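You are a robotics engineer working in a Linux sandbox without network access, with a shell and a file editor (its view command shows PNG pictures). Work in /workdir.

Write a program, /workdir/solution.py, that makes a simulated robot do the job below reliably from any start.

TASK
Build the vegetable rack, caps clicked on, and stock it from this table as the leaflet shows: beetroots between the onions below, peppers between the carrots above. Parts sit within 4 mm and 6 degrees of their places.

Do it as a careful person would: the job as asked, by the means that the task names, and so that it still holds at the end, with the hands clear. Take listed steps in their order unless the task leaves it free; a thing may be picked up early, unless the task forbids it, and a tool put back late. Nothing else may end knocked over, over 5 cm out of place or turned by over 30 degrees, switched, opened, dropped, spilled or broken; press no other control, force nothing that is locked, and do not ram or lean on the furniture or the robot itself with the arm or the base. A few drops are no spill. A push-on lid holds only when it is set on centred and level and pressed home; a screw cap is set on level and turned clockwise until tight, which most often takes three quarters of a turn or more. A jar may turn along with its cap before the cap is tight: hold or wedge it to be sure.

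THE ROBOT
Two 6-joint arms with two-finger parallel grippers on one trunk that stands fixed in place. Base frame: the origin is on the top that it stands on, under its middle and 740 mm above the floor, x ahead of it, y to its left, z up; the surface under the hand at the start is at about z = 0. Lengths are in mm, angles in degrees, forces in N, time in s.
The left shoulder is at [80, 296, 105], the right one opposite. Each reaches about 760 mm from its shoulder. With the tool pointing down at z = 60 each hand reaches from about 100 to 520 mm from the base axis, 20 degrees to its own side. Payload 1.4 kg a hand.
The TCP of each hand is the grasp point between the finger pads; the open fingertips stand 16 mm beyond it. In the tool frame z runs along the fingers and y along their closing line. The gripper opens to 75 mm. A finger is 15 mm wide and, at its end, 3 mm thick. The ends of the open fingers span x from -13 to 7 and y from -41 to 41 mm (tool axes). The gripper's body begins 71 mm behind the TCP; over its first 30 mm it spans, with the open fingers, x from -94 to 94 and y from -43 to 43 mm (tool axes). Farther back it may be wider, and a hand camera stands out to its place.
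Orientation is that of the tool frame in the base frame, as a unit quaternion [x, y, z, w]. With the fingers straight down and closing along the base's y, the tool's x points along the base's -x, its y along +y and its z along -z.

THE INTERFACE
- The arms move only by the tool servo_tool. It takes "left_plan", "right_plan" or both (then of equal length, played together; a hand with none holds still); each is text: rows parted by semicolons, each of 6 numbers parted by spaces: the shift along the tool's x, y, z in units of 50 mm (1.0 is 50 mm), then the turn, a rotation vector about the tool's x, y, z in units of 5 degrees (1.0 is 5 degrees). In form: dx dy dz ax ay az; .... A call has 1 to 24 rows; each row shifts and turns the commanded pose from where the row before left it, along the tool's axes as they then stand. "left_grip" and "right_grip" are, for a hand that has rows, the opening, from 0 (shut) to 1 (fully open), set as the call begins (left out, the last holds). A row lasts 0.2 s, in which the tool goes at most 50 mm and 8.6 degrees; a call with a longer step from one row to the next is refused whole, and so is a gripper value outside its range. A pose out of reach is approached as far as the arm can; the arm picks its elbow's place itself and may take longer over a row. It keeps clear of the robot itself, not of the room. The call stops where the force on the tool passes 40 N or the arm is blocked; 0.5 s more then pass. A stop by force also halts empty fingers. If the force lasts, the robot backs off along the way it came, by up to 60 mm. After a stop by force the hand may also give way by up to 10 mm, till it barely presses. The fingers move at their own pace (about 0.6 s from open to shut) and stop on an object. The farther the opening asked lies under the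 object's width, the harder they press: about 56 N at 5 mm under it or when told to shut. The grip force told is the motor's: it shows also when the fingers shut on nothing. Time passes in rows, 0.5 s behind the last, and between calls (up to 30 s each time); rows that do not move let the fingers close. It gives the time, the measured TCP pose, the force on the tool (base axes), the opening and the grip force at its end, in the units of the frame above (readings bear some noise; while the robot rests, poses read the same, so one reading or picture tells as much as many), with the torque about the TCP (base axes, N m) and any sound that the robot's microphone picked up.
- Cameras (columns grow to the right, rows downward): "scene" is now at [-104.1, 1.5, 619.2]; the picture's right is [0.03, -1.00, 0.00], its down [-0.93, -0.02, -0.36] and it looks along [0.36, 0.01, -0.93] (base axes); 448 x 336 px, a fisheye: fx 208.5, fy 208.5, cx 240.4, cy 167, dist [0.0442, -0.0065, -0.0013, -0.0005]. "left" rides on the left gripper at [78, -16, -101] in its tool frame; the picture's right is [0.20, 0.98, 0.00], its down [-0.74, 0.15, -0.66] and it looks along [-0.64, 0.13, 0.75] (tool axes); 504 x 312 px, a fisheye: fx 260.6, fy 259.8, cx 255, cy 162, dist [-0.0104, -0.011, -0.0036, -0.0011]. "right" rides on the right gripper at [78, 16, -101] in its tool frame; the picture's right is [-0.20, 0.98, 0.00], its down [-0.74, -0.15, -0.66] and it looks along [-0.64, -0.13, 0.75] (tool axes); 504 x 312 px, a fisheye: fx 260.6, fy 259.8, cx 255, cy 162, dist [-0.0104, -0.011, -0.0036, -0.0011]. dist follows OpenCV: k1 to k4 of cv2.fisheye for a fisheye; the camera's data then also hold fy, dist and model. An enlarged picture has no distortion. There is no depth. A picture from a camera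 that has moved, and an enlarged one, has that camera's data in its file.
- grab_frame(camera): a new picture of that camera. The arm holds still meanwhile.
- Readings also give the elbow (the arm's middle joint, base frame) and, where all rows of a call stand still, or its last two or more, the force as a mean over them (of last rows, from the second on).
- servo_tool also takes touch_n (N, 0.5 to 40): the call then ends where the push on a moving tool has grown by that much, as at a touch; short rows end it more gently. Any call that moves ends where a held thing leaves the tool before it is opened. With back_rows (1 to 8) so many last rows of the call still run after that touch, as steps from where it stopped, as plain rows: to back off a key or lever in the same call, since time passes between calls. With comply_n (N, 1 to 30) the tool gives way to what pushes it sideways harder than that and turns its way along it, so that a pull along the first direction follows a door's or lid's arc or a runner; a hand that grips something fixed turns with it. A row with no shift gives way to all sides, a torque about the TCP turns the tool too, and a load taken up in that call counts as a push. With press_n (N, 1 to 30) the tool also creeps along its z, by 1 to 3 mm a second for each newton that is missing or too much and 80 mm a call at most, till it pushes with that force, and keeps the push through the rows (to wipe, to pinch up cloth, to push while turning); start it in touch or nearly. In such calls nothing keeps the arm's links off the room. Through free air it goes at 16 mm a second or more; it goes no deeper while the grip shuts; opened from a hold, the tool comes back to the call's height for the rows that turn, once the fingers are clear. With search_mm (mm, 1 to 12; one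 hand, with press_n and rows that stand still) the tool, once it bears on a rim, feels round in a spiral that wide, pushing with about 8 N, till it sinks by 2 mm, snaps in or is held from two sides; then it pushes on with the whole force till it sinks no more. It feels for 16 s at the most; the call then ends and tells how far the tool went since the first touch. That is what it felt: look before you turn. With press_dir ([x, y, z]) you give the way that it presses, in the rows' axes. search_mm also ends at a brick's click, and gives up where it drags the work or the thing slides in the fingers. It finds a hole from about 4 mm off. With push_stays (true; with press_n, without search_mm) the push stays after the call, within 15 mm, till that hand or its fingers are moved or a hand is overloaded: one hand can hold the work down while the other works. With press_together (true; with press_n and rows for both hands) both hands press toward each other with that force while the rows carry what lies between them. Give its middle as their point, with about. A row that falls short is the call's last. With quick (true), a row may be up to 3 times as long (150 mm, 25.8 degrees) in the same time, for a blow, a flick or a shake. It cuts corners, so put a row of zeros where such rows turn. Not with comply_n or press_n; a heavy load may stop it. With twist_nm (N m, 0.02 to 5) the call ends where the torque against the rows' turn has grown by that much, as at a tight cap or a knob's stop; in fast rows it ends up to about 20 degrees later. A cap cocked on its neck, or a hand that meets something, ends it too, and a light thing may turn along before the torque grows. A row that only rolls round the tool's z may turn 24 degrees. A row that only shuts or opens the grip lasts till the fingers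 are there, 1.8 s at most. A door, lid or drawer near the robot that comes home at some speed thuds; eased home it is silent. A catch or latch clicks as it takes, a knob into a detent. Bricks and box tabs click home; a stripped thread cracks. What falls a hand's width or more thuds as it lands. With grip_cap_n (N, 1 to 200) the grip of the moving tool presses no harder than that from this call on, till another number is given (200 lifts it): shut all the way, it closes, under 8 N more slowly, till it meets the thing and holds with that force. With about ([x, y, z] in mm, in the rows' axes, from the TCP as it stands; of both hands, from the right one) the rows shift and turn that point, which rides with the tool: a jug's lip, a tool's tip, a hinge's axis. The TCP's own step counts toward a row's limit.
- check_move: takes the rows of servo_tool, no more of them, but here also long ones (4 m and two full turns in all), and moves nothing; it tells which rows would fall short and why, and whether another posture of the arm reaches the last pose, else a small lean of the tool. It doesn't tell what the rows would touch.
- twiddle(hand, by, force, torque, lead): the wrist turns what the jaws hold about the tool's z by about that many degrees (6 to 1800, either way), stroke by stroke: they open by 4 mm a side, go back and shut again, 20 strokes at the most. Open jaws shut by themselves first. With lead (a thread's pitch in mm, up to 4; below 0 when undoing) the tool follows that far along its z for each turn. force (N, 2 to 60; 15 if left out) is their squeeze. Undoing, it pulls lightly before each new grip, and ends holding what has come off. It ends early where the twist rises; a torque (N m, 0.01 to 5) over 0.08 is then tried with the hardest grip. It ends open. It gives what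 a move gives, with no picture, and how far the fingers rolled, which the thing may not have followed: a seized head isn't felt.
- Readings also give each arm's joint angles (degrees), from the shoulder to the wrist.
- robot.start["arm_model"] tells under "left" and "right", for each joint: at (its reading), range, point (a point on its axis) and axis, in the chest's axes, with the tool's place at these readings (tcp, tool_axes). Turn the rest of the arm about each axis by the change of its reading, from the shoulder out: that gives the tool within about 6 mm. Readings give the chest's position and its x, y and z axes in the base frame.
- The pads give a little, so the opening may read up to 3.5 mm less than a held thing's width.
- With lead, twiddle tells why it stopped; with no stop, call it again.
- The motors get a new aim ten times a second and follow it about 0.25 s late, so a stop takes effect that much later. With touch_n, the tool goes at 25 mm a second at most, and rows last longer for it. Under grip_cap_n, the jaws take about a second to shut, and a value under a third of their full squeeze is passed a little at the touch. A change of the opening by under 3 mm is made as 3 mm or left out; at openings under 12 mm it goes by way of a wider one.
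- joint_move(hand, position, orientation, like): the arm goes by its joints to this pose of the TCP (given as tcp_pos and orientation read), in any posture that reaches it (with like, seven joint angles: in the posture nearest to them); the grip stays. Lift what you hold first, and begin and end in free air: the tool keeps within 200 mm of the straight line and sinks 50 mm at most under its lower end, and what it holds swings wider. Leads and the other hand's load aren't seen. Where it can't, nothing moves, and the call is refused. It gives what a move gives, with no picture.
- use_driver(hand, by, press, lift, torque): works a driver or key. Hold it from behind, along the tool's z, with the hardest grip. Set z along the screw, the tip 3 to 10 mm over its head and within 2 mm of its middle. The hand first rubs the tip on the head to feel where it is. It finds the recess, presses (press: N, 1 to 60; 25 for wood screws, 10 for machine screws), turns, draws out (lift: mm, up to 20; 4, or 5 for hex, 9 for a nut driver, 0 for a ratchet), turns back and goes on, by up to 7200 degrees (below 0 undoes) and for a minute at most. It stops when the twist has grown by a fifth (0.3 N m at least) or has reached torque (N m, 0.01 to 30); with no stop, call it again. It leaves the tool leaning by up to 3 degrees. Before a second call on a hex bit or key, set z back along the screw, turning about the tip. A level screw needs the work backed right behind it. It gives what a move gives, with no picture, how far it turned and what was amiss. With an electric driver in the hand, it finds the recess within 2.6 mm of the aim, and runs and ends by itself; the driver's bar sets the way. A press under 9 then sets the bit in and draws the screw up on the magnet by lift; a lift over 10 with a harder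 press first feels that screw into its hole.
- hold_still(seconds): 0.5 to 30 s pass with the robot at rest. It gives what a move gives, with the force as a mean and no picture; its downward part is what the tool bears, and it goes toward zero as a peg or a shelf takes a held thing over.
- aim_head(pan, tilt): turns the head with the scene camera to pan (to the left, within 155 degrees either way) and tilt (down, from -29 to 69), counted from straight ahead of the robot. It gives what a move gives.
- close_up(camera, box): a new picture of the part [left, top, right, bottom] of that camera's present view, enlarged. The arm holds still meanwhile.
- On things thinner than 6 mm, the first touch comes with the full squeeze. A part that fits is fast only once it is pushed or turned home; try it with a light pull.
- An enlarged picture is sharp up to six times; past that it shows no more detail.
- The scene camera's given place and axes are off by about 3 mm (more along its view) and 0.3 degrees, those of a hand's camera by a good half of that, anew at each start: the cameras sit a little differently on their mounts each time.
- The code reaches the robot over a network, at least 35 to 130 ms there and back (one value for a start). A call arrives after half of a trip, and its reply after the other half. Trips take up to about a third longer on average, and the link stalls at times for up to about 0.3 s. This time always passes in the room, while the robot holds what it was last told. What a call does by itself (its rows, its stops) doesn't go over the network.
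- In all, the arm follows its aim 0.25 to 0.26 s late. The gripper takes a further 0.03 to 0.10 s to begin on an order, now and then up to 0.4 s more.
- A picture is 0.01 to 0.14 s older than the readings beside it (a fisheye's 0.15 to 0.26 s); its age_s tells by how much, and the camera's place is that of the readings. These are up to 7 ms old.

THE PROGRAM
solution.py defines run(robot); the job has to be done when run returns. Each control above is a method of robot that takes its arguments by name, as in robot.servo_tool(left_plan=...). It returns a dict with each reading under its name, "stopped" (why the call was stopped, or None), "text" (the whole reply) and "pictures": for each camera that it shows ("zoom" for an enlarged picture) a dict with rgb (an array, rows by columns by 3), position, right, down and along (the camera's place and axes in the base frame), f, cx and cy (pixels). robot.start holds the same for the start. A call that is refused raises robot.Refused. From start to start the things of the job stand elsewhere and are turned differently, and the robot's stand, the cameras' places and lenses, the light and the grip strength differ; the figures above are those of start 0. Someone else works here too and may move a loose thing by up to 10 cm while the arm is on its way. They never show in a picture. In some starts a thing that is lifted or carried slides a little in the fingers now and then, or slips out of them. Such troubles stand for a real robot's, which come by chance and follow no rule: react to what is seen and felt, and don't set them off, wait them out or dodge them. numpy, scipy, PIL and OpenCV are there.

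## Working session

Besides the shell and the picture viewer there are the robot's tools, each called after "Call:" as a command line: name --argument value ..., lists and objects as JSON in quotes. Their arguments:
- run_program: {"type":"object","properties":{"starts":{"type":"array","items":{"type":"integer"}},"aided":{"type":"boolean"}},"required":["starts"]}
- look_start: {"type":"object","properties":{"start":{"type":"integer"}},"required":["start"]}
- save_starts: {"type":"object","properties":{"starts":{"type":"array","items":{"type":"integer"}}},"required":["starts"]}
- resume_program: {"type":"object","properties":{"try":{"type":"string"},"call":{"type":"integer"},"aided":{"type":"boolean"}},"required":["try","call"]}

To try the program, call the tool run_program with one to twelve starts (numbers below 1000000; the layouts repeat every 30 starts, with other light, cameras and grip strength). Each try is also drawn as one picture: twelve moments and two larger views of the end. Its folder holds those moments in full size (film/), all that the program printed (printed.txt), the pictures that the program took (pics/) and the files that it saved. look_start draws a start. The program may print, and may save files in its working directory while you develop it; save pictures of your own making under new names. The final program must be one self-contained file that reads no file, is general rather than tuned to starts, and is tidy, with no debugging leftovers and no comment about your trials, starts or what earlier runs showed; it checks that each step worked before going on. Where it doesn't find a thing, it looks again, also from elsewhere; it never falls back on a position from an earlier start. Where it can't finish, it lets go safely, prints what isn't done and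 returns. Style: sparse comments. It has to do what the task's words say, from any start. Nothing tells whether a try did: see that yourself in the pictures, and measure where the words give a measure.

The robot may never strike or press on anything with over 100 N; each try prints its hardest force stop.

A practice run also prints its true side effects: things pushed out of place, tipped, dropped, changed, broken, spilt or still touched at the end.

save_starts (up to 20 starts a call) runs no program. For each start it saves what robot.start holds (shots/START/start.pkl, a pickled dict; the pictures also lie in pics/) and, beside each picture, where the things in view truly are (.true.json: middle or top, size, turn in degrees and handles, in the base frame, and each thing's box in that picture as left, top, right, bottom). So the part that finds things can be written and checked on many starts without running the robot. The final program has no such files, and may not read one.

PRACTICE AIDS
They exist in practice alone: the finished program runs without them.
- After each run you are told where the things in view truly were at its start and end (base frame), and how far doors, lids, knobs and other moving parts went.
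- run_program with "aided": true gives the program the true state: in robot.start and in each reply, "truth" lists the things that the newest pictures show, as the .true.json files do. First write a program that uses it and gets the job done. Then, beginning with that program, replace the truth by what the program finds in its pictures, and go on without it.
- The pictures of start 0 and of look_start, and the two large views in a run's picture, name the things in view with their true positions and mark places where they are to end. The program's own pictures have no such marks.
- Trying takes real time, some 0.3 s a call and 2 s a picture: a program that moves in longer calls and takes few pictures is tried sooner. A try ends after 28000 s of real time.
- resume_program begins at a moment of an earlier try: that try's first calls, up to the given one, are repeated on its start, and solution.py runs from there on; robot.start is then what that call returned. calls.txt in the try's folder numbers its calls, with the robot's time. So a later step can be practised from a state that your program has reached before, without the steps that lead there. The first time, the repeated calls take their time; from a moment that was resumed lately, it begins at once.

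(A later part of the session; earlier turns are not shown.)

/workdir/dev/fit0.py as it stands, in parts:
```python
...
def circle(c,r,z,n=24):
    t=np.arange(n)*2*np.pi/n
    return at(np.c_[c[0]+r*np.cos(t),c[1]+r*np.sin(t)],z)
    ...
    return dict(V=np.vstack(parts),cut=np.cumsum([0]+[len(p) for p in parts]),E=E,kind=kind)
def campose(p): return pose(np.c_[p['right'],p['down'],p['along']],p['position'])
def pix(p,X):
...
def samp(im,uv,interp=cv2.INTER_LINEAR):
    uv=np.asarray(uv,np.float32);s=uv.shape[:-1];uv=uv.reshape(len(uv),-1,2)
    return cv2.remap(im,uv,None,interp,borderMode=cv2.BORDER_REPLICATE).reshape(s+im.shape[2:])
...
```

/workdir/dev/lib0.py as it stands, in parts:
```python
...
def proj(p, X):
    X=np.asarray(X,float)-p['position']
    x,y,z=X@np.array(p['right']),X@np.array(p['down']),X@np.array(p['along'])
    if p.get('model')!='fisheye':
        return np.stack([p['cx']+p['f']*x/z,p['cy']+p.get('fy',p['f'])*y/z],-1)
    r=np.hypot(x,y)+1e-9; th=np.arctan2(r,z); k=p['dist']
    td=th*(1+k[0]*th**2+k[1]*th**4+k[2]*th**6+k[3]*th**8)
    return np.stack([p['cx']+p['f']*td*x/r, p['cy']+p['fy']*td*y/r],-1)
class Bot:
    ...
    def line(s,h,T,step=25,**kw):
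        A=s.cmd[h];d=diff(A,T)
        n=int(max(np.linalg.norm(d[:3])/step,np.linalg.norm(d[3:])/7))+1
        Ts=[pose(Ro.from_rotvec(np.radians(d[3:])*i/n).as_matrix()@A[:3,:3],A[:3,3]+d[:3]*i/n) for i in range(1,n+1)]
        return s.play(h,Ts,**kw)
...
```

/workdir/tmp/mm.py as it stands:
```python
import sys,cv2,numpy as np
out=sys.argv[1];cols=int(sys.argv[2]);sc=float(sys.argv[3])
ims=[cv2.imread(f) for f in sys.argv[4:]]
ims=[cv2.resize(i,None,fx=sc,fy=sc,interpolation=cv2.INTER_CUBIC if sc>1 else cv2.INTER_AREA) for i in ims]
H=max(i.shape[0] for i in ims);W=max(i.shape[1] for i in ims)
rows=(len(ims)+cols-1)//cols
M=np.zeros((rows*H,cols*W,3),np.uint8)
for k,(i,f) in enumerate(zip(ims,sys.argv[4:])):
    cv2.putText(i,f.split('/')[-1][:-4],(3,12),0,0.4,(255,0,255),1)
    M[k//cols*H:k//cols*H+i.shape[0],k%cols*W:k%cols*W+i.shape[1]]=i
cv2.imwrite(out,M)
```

Call:
run_program --starts '[0,2,4,13,18,23,9,21]'

```text
start 0: the program ran to its end; ended at 13 s after 14 calls; force stops 0; side effects: none; picture: runs/010_start0/film.png
truly, at the start (base frame, mm): green basket middle [290.0, -85.0, 31.0], turned -92.0 degrees; yellow basket middle [326.0, 189.0, 31.0], turned 2.0 degrees; rack post middle [225.0, 350.0, 101.0], turned -91.0 degrees; rack post middle [285.0, 348.0, 101.0], turned -91.0 degrees; rack post middle [345.0, 347.0, 101.0], turned -91.0 degrees; rack post middle [405.0, 345.0, 101.0], turned -91.0 degrees; red onion middle [243.0, -306.0, 29.0], turned -94.0 degrees; red onion middle [340.0, -387.0, 29.0], turned 66.0 degrees; red onion middle [328.0, -470.0, 29.0], turned 106.0 degrees; red onion middle [429.0, -401.0, 29.0], turned -174.0 degrees; beetroot middle [237.0, -384.0, 27.0], turned -55.0 degrees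; beetroot middle [444.0, -317.0, 27.0], turned 145.0 degrees; green pepper middle [228.0, -470.0, 42.0], turned -15.0 degrees; green pepper middle [344.0, -310.0, 42.0], turned 25.0 degrees; carrot middle [419.0, -58.0, 14.0], turned -90.0 degrees; carrot middle [479.0, -50.0, 14.0], turned 87.0 degrees
truly, at the end (base frame, mm): green basket middle [290.0, -85.0, 31.0], turned -92.0 degrees; yellow basket middle [326.0, 189.0, 31.0], turned 2.0 degrees; rack post middle [225.0, 350.0, 101.0], turned -91.0 degrees; rack post middle [285.0, 348.0, 101.0], turned -91.0 degrees; rack post middle [345.0, 347.0, 101.0], turned -91.0 degrees; rack post middle [405.0, 345.0, 101.0], turned -91.0 degrees; red onion middle [243.0, -306.0, 29.0], turned -94.0 degrees; red onion middle [340.0, -387.0, 29.0], turned 66.0 degrees; red onion middle [328.0, -470.0, 29.0], turned 106.0 degrees; red onion middle [429.0, -401.0, 29.0], turned -174.0 degrees; beetroot middle [237.0, -384.0, 27.0], turned -55.0 degrees; beetroot middle [444.0, -317.0, 27.0], turned 145.0 degrees; green pepper middle [228.0, -470.0, 42.0], turned -15.0 degrees; green pepper middle [344.0, -310.0, 42.0], turned 25.0 degrees; carrot middle [419.0, -58.0, 14.0], turned -90.0 degrees; carrot middle [479.0, -50.0, 14.0], turned 87.0 degrees

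start 2: the program ran to its end; ended at 13 s after 14 calls; force stops 0; side effects: none; picture: runs/010_start2/film.png
truly, at the start (base frame, mm): green basket middle [251.0, -343.0, 31.0], turned -87.0 degrees; yellow basket middle [319.0, -85.0, 31.0], turned 177.0 degrees; rack post middle [244.0, 76.0, 101.0], turned -94.0 degrees; rack post middle [304.0, 72.0, 101.0], turned -94.0 degrees; rack post middle [364.0, 68.0, 101.0], turned -94.0 degrees; rack post middle [424.0, 64.0, 101.0], turned -94.0 degrees; red onion middle [142.0, -610.0, 29.0], turned -81.0 degrees; red onion middle [255.0, -666.0, 29.0], turned 79.0 degrees; red onion middle [262.0, -750.0, 29.0], turned 119.0 degrees; red onion middle [345.0, -660.0, 29.0], turned -161.0 degrees; beetroot middle [153.0, -687.0, 27.0], turned -42.0 degrees; beetroot middle [340.0, -575.0, 27.0], turned 158.0 degrees; green pepper middle [164.0, -772.0, 42.0], turned -2.0 degrees; green pepper middle [241.0, -590.0, 42.0], turned 38.0 degrees; carrot middle [410.0, -352.0, 14.0], turned -98.0 degrees; carrot middle [487.0, -347.0, 14.0], turned 83.0 degrees
truly, at the end (base frame, mm): green basket middle [251.0, -343.0, 31.0], turned -87.0 degrees; yellow basket middle [319.0, -85.0, 31.0], turned 177.0 degrees; rack post middle [244.0, 76.0, 101.0], turned -94.0 degrees; rack post middle [304.0, 72.0, 101.0], turned -94.0 degrees; rack post middle [364.0, 68.0, 101.0], turned -94.0 degrees; rack post middle [424.0, 64.0, 101.0], turned -94.0 degrees; red onion middle [142.0, -610.0, 29.0], turned -81.0 degrees; red onion middle [255.0, -666.0, 29.0], turned 79.0 degrees; red onion middle [262.0, -750.0, 29.0], turned 119.0 degrees; red onion middle [345.0, -660.0, 29.0], turned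 -161.0 degrees; beetroot middle [153.0, -687.0, 27.0], turned -42.0 degrees; beetroot middle [340.0, -575.0, 27.0], turned 158.0 degrees; green pepper middle [164.0, -772.0, 42.0], turned -2.0 degrees; green pepper middle [241.0, -590.0, 42.0], turned 38.0 degrees; carrot middle [410.0, -352.0, 14.0], turned -98.0 degrees; carrot middle [487.0, -347.0, 14.0], turned 83.0 degrees

start 4: the program ran to its end; ended at 13 s after 14 calls; force stops 0; side effects: none; picture: runs/010_start4/film.png
truly, at the start (base frame, mm): green basket middle [272.0, -332.0, 31.0], turned -98.0 degrees; yellow basket middle [264.0, -78.0, 31.0], turned 0.0 degrees; rack post middle [168.0, 53.0, 101.0], turned -91.0 degrees; rack post middle [228.0, 52.0, 101.0], turned -91.0 degrees; rack post middle [288.0, 51.0, 101.0], turned -91.0 degrees; rack post middle [348.0, 51.0, 101.0], turned -91.0 degrees; red onion middle [149.0, -576.0, 29.0], turned -86.0 degrees; red onion middle [256.0, -642.0, 29.0], turned 74.0 degrees; red onion middle [255.0, -727.0, 29.0], turned 114.0 degrees; red onion middle [346.0, -645.0, 29.0], turned -166.0 degrees; beetroot middle [153.0, -653.0, 27.0], turned -47.0 degrees; beetroot middle [349.0, -559.0, 27.0], turned 153.0 degrees; green pepper middle [156.0, -740.0, 42.0], turned -7.0 degrees; green pepper middle [249.0, -566.0, 42.0], turned 33.0 degrees; carrot middle [413.0, -367.0, 14.0], turned -95.0 degrees; carrot middle [480.0, -352.0, 14.0], turned 89.0 degrees
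truly, at the end (base frame, mm): green basket middle [272.0, -332.0, 31.0], turned -98.0 degrees; yellow basket middle [264.0, -78.0, 31.0], turned 0.0 degrees; rack post middle [168.0, 53.0, 101.0], turned -91.0 degrees; rack post middle [228.0, 52.0, 101.0], turned -91.0 degrees; rack post middle [288.0, 51.0, 101.0], turned -91.0 degrees; rack post middle [348.0, 51.0, 101.0], turned -91.0 degrees; red onion middle [149.0, -576.0, 29.0], turned -86.0 degrees; red onion middle [256.0, -642.0, 29.0], turned 74.0 degrees; red onion middle [255.0, -727.0, 29.0], turned 114.0 degrees; red onion middle [346.0, -645.0, 29.0], turned -166.0 degrees; beetroot middle [153.0, -653.0, 27.0], turned -47.0 degrees; beetroot middle [349.0, -559.0, 27.0], turned 153.0 degrees; green pepper middle [156.0, -740.0, 42.0], turned -7.0 degrees; green pepper middle [249.0, -566.0, 42.0], turned 33.0 degrees; carrot middle [413.0, -367.0, 14.0], turned -95.0 degrees; carrot middle [480.0, -352.0, 14.0], turned 89.0 degrees

start 13: the program ran to its end; ended at 13 s after 14 calls; force stops 0; side effects: none; picture: runs/010_start13/film.png
truly, at the start (base frame, mm): green basket middle [274.0, -273.0, 31.0], turned -89.0 degrees; yellow basket middle [246.0, 1.0, 31.0], turned 7.0 degrees; rack post middle [277.0, 152.0, 101.0], turned -86.0 degrees; rack post middle [337.0, 156.0, 101.0], turned -86.0 degrees; rack post middle [397.0, 160.0, 101.0], turned -86.0 degrees; rack post middle [457.0, 164.0, 101.0], turned -86.0 degrees; red onion middle [138.0, -510.0, 29.0], turned -88.0 degrees; red onion middle [244.0, -580.0, 29.0], turned 72.0 degrees; red onion middle [240.0, -665.0, 29.0], turned 112.0 degrees; red onion middle [333.0, -585.0, 29.0], turned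 -168.0 degrees; beetroot middle [140.0, -588.0, 27.0], turned -49.0 degrees; beetroot middle [339.0, -500.0, 27.0], turned 151.0 degrees; green pepper middle [141.0, -675.0, 42.0], turned -9.0 degrees; green pepper middle [239.0, -503.0, 42.0], turned 31.0 degrees; carrot middle [410.0, -255.0, 14.0], turned -94.0 degrees; carrot middle [484.0, -246.0, 14.0], turned 83.0 degrees
truly, at the end (base frame, mm): green basket middle [274.0, -273.0, 31.0], turned -89.0 degrees; yellow basket middle [246.0, 1.0, 31.0], turned 7.0 degrees; rack post middle [277.0, 152.0, 101.0], turned -86.0 degrees; rack post middle [337.0, 156.0, 101.0], turned -86.0 degrees; rack post middle [397.0, 160.0, 101.0], turned -86.0 degrees; rack post middle [457.0, 164.0, 101.0], turned -86.0 degrees; red onion middle [138.0, -510.0, 29.0], turned -88.0 degrees; red onion middle [244.0, -580.0, 29.0], turned 72.0 degrees; red onion middle [240.0, -665.0, 29.0], turned 112.0 degrees; red onion middle [333.0, -585.0, 29.0], turned -168.0 degrees; beetroot middle [140.0, -588.0, 27.0], turned -49.0 degrees; beetroot middle [339.0, -500.0, 27.0], turned 151.0 degrees; green pepper middle [141.0, -675.0, 42.0], turned -9.0 degrees; green pepper middle [239.0, -503.0, 42.0], turned 31.0 degrees; carrot middle [410.0, -255.0, 14.0], turned -94.0 degrees; carrot middle [484.0, -246.0, 14.0], turned 83.0 degrees

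start 18: the program ran to its end; ended at 13 s after 14 calls; force stops 0; side effects: none; picture: runs/010_start18/film.png
truly, at the start (base frame, mm): green basket middle [177.0, 62.0, 31.0], turned -73.0 degrees; yellow basket middle [334.0, 355.0, 31.0], turned 0.0 degrees; rack post middle [132.0, 523.0, 101.0], turned -99.0 degrees; rack post middle [191.0, 514.0, 101.0], turned -99.0 degrees; rack post middle [250.0, 504.0, 101.0], turned -99.0 degrees; rack post middle [309.0, 495.0, 101.0], turned -99.0 degrees; red onion middle [227.0, -174.0, 29.0], turned -92.0 degrees; red onion middle [328.0, -251.0, 29.0], turned 68.0 degrees; red onion middle [319.0, -335.0, 29.0], turned 108.0 degrees; red onion middle [417.0, -262.0, 29.0], turned -172.0 degrees; beetroot middle [224.0, -252.0, 27.0], turned -53.0 degrees; beetroot middle [428.0, -177.0, 27.0], turned 147.0 degrees; green pepper middle [219.0, -339.0, 42.0], turned -13.0 degrees; green pepper middle [328.0, -174.0, 42.0], turned 27.0 degrees; carrot middle [350.0, 152.0, 14.0], turned -91.0 degrees; carrot middle [474.0, 84.0, 14.0], turned 93.0 degrees
truly, at the end (base frame, mm): green basket middle [177.0, 62.0, 31.0], turned -73.0 degrees; yellow basket middle [334.0, 355.0, 31.0], turned 0.0 degrees; rack post middle [132.0, 523.0, 101.0], turned -99.0 degrees; rack post middle [191.0, 514.0, 101.0], turned -99.0 degrees; rack post middle [250.0, 504.0, 101.0], turned -99.0 degrees; rack post middle [309.0, 495.0, 101.0], turned -99.0 degrees; red onion middle [227.0, -174.0, 29.0], turned -92.0 degrees; red onion middle [328.0, -251.0, 29.0], turned 68.0 degrees; red onion middle [319.0, -335.0, 29.0], turned 108.0 degrees; red onion middle [417.0, -262.0, 29.0], turned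 -172.0 degrees; beetroot middle [224.0, -252.0, 27.0], turned -53.0 degrees; beetroot middle [428.0, -177.0, 27.0], turned 147.0 degrees; green pepper middle [219.0, -339.0, 42.0], turned -13.0 degrees; green pepper middle [328.0, -174.0, 42.0], turned 27.0 degrees; carrot middle [350.0, 152.0, 14.0], turned -91.0 degrees; carrot middle [474.0, 84.0, 14.0], turned 93.0 degrees

start 23: the program ran to its end; ended at 14 s after 14 calls; force stops 0; side effects: none; picture: runs/010_start23/film.png
truly, at the start (base frame, mm): green basket middle [212.0, -5.0, 31.0], turned -173.0 degrees; yellow basket middle [254.0, 198.0, 31.0], turned 0.0 degrees; rack post middle [238.0, 376.0, 101.0], turned -92.0 degrees; rack post middle [298.0, 373.0, 101.0], turned -92.0 degrees; rack post middle [358.0, 371.0, 101.0], turned -92.0 degrees; rack post middle [417.0, 369.0, 101.0], turned -92.0 degrees; red onion middle [201.0, -323.0, 29.0], turned -80.0 degrees; red onion middle [315.0, -378.0, 29.0], turned 80.0 degrees; red onion middle [323.0, -462.0, 29.0], turned 120.0 degrees; red onion middle [405.0, -371.0, 29.0], turned -160.0 degrees; beetroot middle [214.0, -400.0, 27.0], turned -41.0 degrees; beetroot middle [399.0, -286.0, 27.0], turned 159.0 degrees; green pepper middle [226.0, -486.0, 42.0], turned -1.0 degrees; green pepper middle [301.0, -303.0, 42.0], turned 39.0 degrees; carrot middle [406.0, -57.0, 14.0], turned -97.0 degrees; carrot middle [478.0, -66.0, 14.0], turned 85.0 degrees
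truly, at the end (base frame, mm): green basket middle [212.0, -5.0, 31.0], turned -173.0 degrees; yellow basket middle [254.0, 198.0, 31.0], turned 0.0 degrees; rack post middle [238.0, 376.0, 101.0], turned -92.0 degrees; rack post middle [298.0, 373.0, 101.0], turned -92.0 degrees; rack post middle [358.0, 371.0, 101.0], turned -92.0 degrees; rack post middle [417.0, 369.0, 101.0], turned -92.0 degrees; red onion middle [201.0, -323.0, 29.0], turned -80.0 degrees; red onion middle [315.0, -378.0, 29.0], turned 80.0 degrees; red onion middle [323.0, -462.0, 29.0], turned 120.0 degrees; red onion middle [405.0, -371.0, 29.0], turned -160.0 degrees; beetroot middle [214.0, -400.0, 27.0], turned -41.0 degrees; beetroot middle [399.0, -286.0, 27.0], turned 159.0 degrees; green pepper middle [226.0, -486.0, 42.0], turned -1.0 degrees; green pepper middle [301.0, -303.0, 42.0], turned 39.0 degrees; carrot middle [406.0, -57.0, 14.0], turned -97.0 degrees; carrot middle [478.0, -66.0, 14.0], turned 85.0 degrees

start 9: the program ran to its end; ended at 14 s after 14 calls; force stops 0; side effects: none; picture: runs/010_start9/film.png
truly, at the start (base frame, mm): green basket middle [233.0, -21.0, 31.0], turned -83.0 degrees; yellow basket middle [412.0, 242.0, 31.0], turned -1.0 degrees; rack post middle [220.0, 411.0, 101.0], turned -86.0 degrees; rack post middle [280.0, 415.0, 101.0], turned -86.0 degrees; rack post middle [340.0, 419.0, 101.0], turned -86.0 degrees; rack post middle [400.0, 423.0, 101.0], turned -86.0 degrees; red onion middle [229.0, -257.0, 29.0], turned -95.0 degrees; red onion middle [325.0, -339.0, 29.0], turned 65.0 degrees; red onion middle [311.0, -423.0, 29.0], turned 105.0 degrees; red onion middle [413.0, -355.0, 29.0], turned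 -175.0 degrees; beetroot middle [221.0, -335.0, 27.0], turned -56.0 degrees; beetroot middle [429.0, -271.0, 27.0], turned 144.0 degrees; green pepper middle [211.0, -421.0, 42.0], turned -16.0 degrees; green pepper middle [330.0, -262.0, 42.0], turned 24.0 degrees; carrot middle [386.0, 9.0, 14.0], turned -98.0 degrees; carrot middle [464.0, 16.0, 14.0], turned 103.0 degrees
truly, at the end (base frame, mm): green basket middle [233.0, -21.0, 31.0], turned -83.0 degrees; yellow basket middle [412.0, 242.0, 31.0], turned -1.0 degrees; rack post middle [220.0, 411.0, 101.0], turned -86.0 degrees; rack post middle [280.0, 415.0, 101.0], turned -86.0 degrees; rack post middle [340.0, 419.0, 101.0], turned -86.0 degrees; rack post middle [400.0, 423.0, 101.0], turned -86.0 degrees; red onion middle [229.0, -257.0, 29.0], turned -95.0 degrees; red onion middle [325.0, -339.0, 29.0], turned 65.0 degrees; red onion middle [311.0, -423.0, 29.0], turned 105.0 degrees; red onion middle [413.0, -355.0, 29.0], turned -175.0 degrees; beetroot middle [221.0, -335.0, 27.0], turned -56.0 degrees; beetroot middle [429.0, -271.0, 27.0], turned 144.0 degrees; green pepper middle [211.0, -421.0, 42.0], turned -16.0 degrees; green pepper middle [330.0, -262.0, 42.0], turned 24.0 degrees; carrot middle [386.0, 9.0, 14.0], turned -98.0 degrees; carrot middle [464.0, 16.0, 14.0], turned 103.0 degrees

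start 21: the program ran to its end; ended at 13 s after 14 calls; force stops 0; side effects: none; picture: runs/010_start21/film.png
truly, at the start (base frame, mm): green basket middle [275.0, -239.0, 31.0], turned -88.0 degrees; yellow basket middle [268.0, 7.0, 31.0], turned -179.0 degrees; rack post middle [244.0, 153.0, 101.0], turned -87.0 degrees; rack post middle [303.0, 155.0, 101.0], turned -87.0 degrees; rack post middle [363.0, 158.0, 101.0], turned -87.0 degrees; rack post middle [423.0, 161.0, 101.0], turned -87.0 degrees; red onion middle [174.0, -488.0, 29.0], turned -100.0 degrees; red onion middle [263.0, -578.0, 29.0], turned 60.0 degrees; red onion middle [242.0, -660.0, 29.0], turned 100.0 degrees; red onion middle [349.0, -601.0, 29.0], turned -180.0 degrees; beetroot middle [160.0, -564.0, 27.0], turned -61.0 degrees; beetroot middle [373.0, -519.0, 27.0], turned 139.0 degrees; green pepper middle [143.0, -649.0, 42.0], turned -21.0 degrees; green pepper middle [274.0, -501.0, 42.0], turned 19.0 degrees; carrot middle [400.0, -269.0, 14.0], turned -90.0 degrees; carrot middle [472.0, -256.0, 14.0], turned 85.0 degrees
truly, at the end (base frame, mm): green basket middle [275.0, -239.0, 31.0], turned -88.0 degrees; yellow basket middle [268.0, 7.0, 31.0], turned -179.0 degrees; rack post middle [244.0, 153.0, 101.0], turned -87.0 degrees; rack post middle [303.0, 155.0, 101.0], turned -87.0 degrees; rack post middle [363.0, 158.0, 101.0], turned -87.0 degrees; rack post middle [423.0, 161.0, 101.0], turned -87.0 degrees; red onion middle [174.0, -488.0, 29.0], turned -100.0 degrees; red onion middle [263.0, -578.0, 29.0], turned 60.0 degrees; red onion middle [242.0, -660.0, 29.0], turned 100.0 degrees; red onion middle [349.0, -601.0,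 29.0], turned -180.0 degrees; beetroot middle [160.0, -564.0, 27.0], turned -61.0 degrees; beetroot middle [373.0, -519.0, 27.0], turned 139.0 degrees; green pepper middle [143.0, -649.0, 42.0], turned -21.0 degrees; green pepper middle [274.0, -501.0, 42.0], turned 19.0 degrees; carrot middle [400.0, -269.0, 14.0], turned -90.0 degrees; carrot middle [472.0, -256.0, 14.0], turned 85.0 degrees
```

```bash
cd /workdir; python3 tmp/mm.py tmp/a.png 4 1 $(for s in 0 2 4 13 18 23 9 21; do ls runs/010_start$s/pics/*_scene.png | tail -1; done); python3 tmp/mm.py tmp/b.png 4 1 runs/010_start4/pics/*_zoom.png
```

```text
(no output)
```

View /workdir/tmp/a.png

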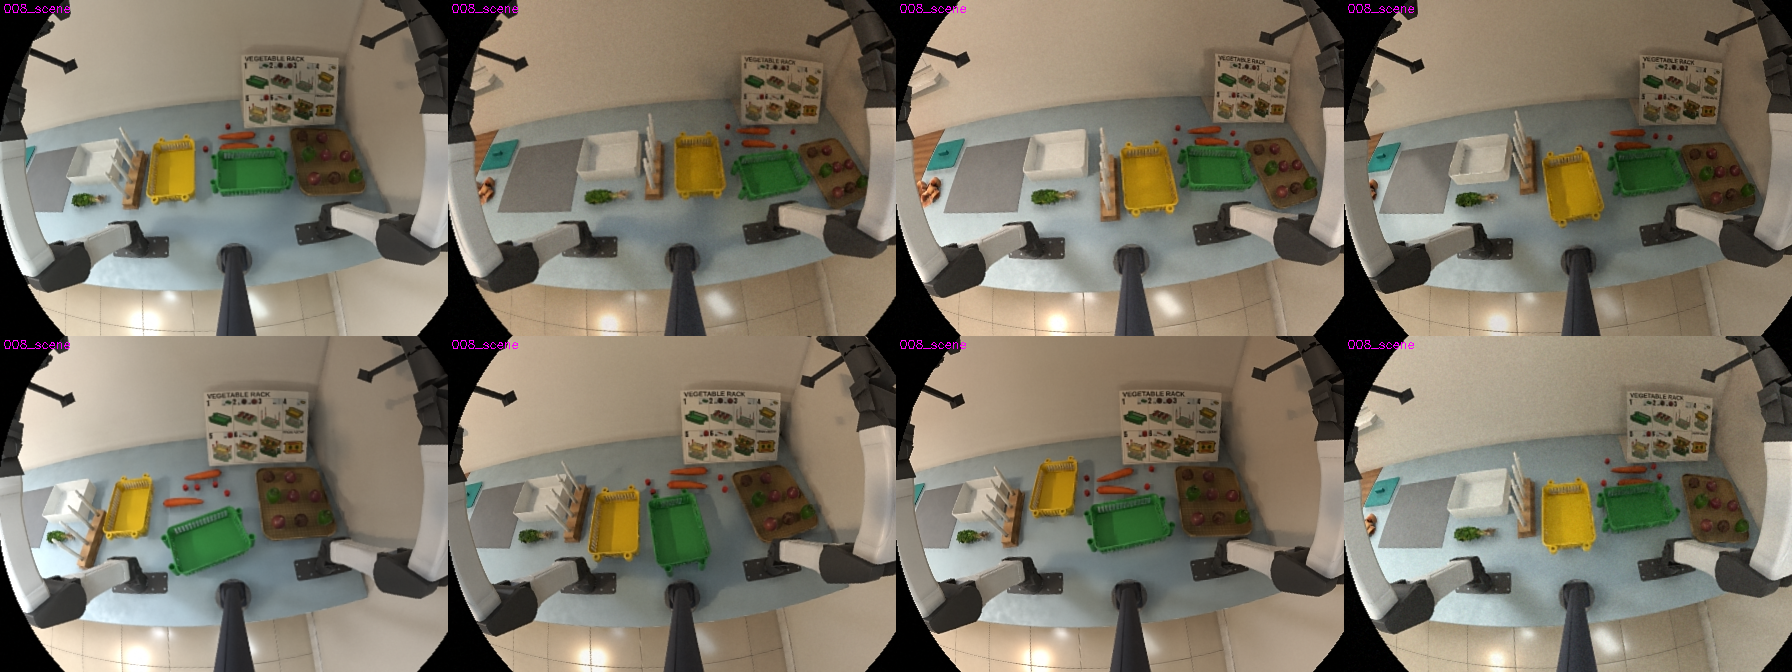

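View /workdir/tmp/b.png

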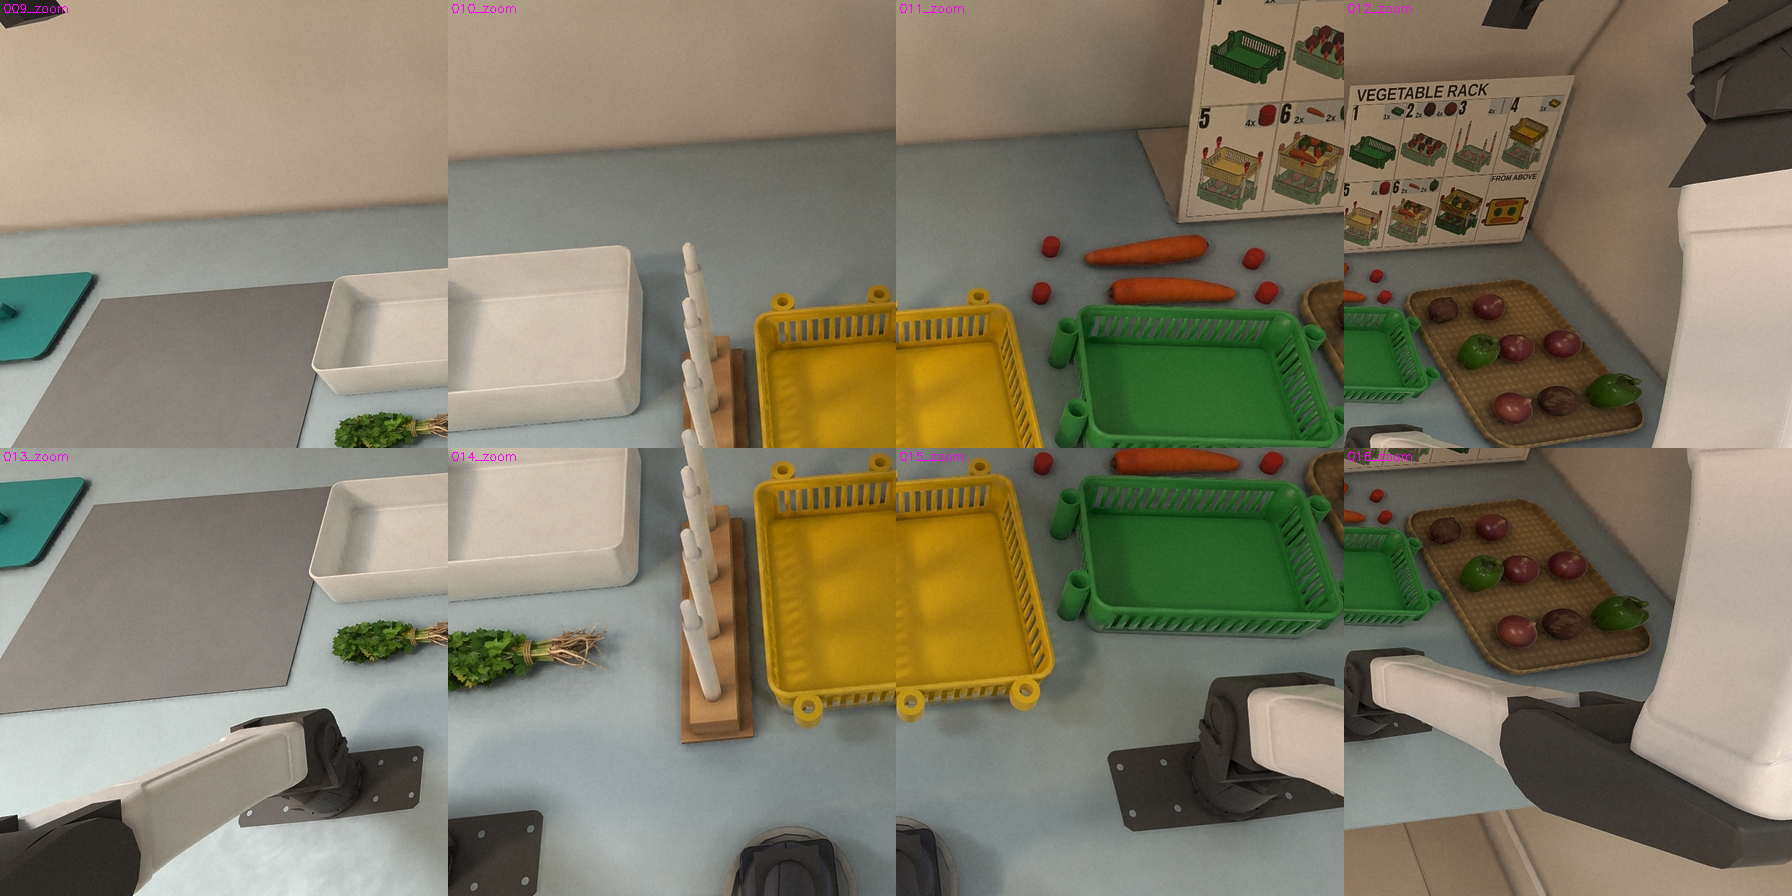

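```bash
cd /workdir; cat > tmp/col.py <<'E'
import sys,json;sys.path.insert(0,'dev')
from fit0 import *
from collections import defaultdict
ST=[0,2,4,13,18,23,9,21]
img=np.full((900,900,3),255,np.uint8)
COL={'red onion':(160,0,160),'beetroot':(0,0,0),'green pepper':(0,90,0),'carrot':(0,128,255),'green basket':(0,220,0),'yellow basket':(0,220,220),'table':(255,128,0),'tray':(60,110,150),'wood':(130,180,230),'rack post':(150,150,150)}
def uvl(c): c=c.astype(float)+6;return np.stack([np.log(c[...,0]/c[...,1]),np.log(c[...,2]/c[...,1]),np.log(c.max(-1))],-1)
for s in ST:
    S=pickle.load(open(f'runs/010_start{s}/e5.pkl','rb'));th=json.load(open(f'shots/{s}/pics/000_scene.true.json'))['things']
    def pick(X):
        best=None
        for p in S[1:]:
            uv=proj(p,X)
            if (uv>2).all() and (uv<445).all() and (best is None or p['f']>best[0]):best=(p['f'],samp(cv2.GaussianBlur(p['rgb'],(0,0),.8),uv[None])[0])
        return None if best is None else best[1]
    rng=np.random.default_rng(0);out=defaultdict(list)
    tb=uvl(pick(np.array([110,-150,0])+rng.uniform(-1,1,(100,3))*[10,30,0]));t0=np.median(tb,0)
    print(s,'table',t0,np.median(pick(np.array([110,-150,0])+rng.uniform(-1,1,(100,3))*[10,30,0]),0),[int(p['f']) for p in S[1:]])
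    veg=np.array([t['centre'] for t in th if t['name'] in('red onion','beetroot','green pepper')])
    for t in th:
        n=t['name'];c=np.array(t['centre']);d=rng.normal(size=(150,3));d/=np.linalg.norm(d,axis=1)[:,None]
        r={'red onion':19,'beetroot':16,'green pepper':18,'carrot':8,'rack post':3}.get(n,25)
        k=pick(c+d*r)
        if k is not None:out[n].append(uvl(k))
        if n=='rack post':
            k=pick(c*[1,1,0]+[5,-13,35]+d*2)
            if k is not None:out['wood'].append(uvl(k))
    X=veg.mean(0)*[1,1,0]+[0,0,4]+rng.uniform(-1,1,(1500,3))*[130,100,0];cam=np.array(S[0]['position'])
    dd=(X-cam)/np.linalg.norm(X-cam,axis=1)[:,None];ok=np.all([np.linalg.norm(np.cross(v-cam,dd),axis=1)>(45 if v[2]>35 else 33) for v in veg],0)
    for x in np.array_split(X[ok][np.argsort(X[ok][:,1])],8):
        k=pick(x)
        if k is not None:out['tray'].append(uvl(k))
    for n,L in out.items():
        if n in('red onion','beetroot'):print('   ',n,[ (np.median(a,0)-t0).round(2).tolist() for a in L])
        for a in L:
            for u,v,l in a-t0: cv2.circle(img,(int(250+u*380),int(180-v*380)),1,COL[n],-1)
for k in np.arange(-2,2.1,.25):
    cv2.line(img,(int(250+k*380),0),(int(250+k*380),900),(200,200,200));cv2.line(img,(0,int(180-k*380)),(900,int(180-k*380)),(200,200,200))
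    cv2.putText(img,str(k),(int(250+k*380),12),0,.4,(0,0,0));cv2.putText(img,str(k),(0,int(180-k*380)),0,.4,(0,0,0))
cv2.imwrite('tmp/a.png',img)
E
python3 tmp/col.py
```

```text
0 table [-0.13  0.04  5.03] [124. 141. 147.] [489, 714, 686, 421, 500, 723, 695, 432]
    red onion [[0.73, -0.18, -0.43], [0.75, -0.14, -0.57], [0.79, -0.12, -0.56], [0.7, -0.12, -0.59]]
    beetroot [[0.49, -0.36, -0.73], [0.48, -0.33, -0.86]]
2 table [-0.04 -0.07  4.82] [114. 118. 110.] [489, 714, 686, 421, 500, 723, 695, 432]
    red onion [[0.66, -0.16, -0.45], [0.76, -0.12, -0.6], [0.71, -0.1, -0.62], [0.72, -0.17, -0.54]]
    beetroot [[0.46, -0.31, -0.81], [0.49, -0.34, -0.76]]
4 table [-0.04 -0.05  4.94] [129. 134. 126.] [489, 714, 686, 421, 500, 723, 695, 432]
    red onion [[0.69, -0.17, -0.4], [0.69, -0.09, -0.62], [0.73, -0.09, -0.74], [0.73, -0.13, -0.69]]
    beetroot [[0.49, -0.29, -0.89], [0.47, -0.33, -0.85]]
13 table [-0.05 -0.08  4.77] [106. 112. 105.] [489, 714, 686, 421, 500, 723, 695, 432]
    red onion [[0.68, -0.15, -0.4], [0.74, -0.11, -0.51], [0.74, -0.06, -0.49], [0.71, -0.12, -0.51]]
    beetroot [[0.47, -0.29, -0.8], [0.49, -0.33, -0.71]]
18 table [-0.12  0.05  5.14] [139. 157. 165.] [489, 714, 686, 421, 500, 723, 695, 432]
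    red onion [[0.72, -0.13, -0.45], [0.71, -0.15, -0.55], [0.65, -0.09, -0.66], [0.72, -0.11, -0.6]]
    beetroot [[0.44, -0.27, -0.84], [0.5, -0.32, -0.84]]
23 table [-0.1  -0.02  4.72] [ 97.  107.5 105. ] [489, 714, 686, 421, 500, 723, 695, 432]
    red onion [[0.75, -0.16, -0.03], [0.75, -0.1, -0.2], [0.79, -0.09, -0.16], [0.68, -0.11, -0.35]]
    beetroot [[0.52, -0.35, -0.4], [0.49, -0.29, -0.51]]
9 table [-0.1   0.    4.93] [119. 132. 132.] [489, 714, 686, 421, 500, 723, 695, 432]
    red onion [[0.72, -0.16, -0.41], [0.73, -0.15, -0.5], [0.78, -0.12, -0.42], [0.7, -0.13, -0.56]]
    beetroot [[0.53, -0.36, -0.61], [0.55, -0.36, -0.68]]
21 table [-0.11  0.    5.06] [134. 150. 150.] [489, 714, 686, 421, 500, 723, 695, 432]
    red onion [[0.67, -0.18, -0.55], [0.71, -0.1, -0.65], [0.7, -0.09, -0.67], [0.65, -0.12, -0.7]]
    beetroot [[0.45, -0.3, -0.82], [0.49, -0.33, -0.91]]
```

View /workdir/tmp/a.png

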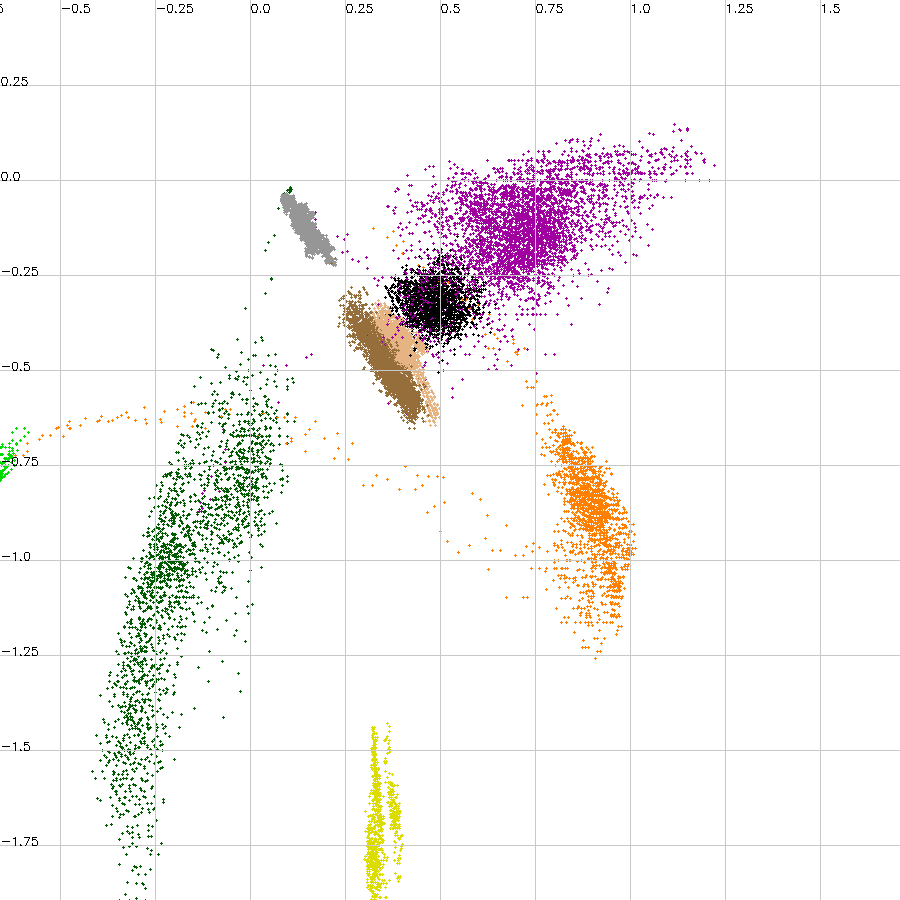

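```bash
cd /workdir; cat > tmp/o2.py <<'E'
import sys,json;sys.path.insert(0,'dev')
from fit0 import *
ST=[0,2,4,13,18,23,9,21];rows=[]
for s in ST:
    S=pickle.load(open(f'runs/010_start{s}/e5.pkl','rb'));p=S[0]
    xs=np.arange(750,-100,-4.);ys=np.arange(700,-1000,-4.)
    X=np.stack(np.broadcast_arrays(xs[:,None],ys[None],0.),-1)
    im=samp(p['rgb'],proj(p,X)).astype(np.float32)
    L=np.log(cv2.GaussianBlur(im,(0,0),1)+6);w=L[...,0]+L[...,2]-2*L[...,1];t=(L[...,0]-L[...,2])/2
    g=lambda a:cv2.cvtColor(np.clip(a,0,255).astype(np.uint8),cv2.COLOR_GRAY2BGR)
    o=im[:,:,::-1].astype(np.uint8).copy()
    th=json.load(open(f'shots/{s}/pics/000_scene.true.json'))['things'];ym=min(t_['centre'][1] for t_ in th)
    cv2.line(o,(int((700-ym+80)/4),0),(int((700-ym+80)/4),300),(0,0,255));cv2.line(o,(0,int((750-530)/4)),(500,int((750-530)/4)),(0,0,255))
    rows.append(np.hstack([o,g(70+t*500)]))
cv2.imwrite('tmp/a.png',np.hstack([np.vstack(rows[:4]),np.vstack(rows[4:])]))
E
python3 tmp/o2.py
```

```text
(no output)
```

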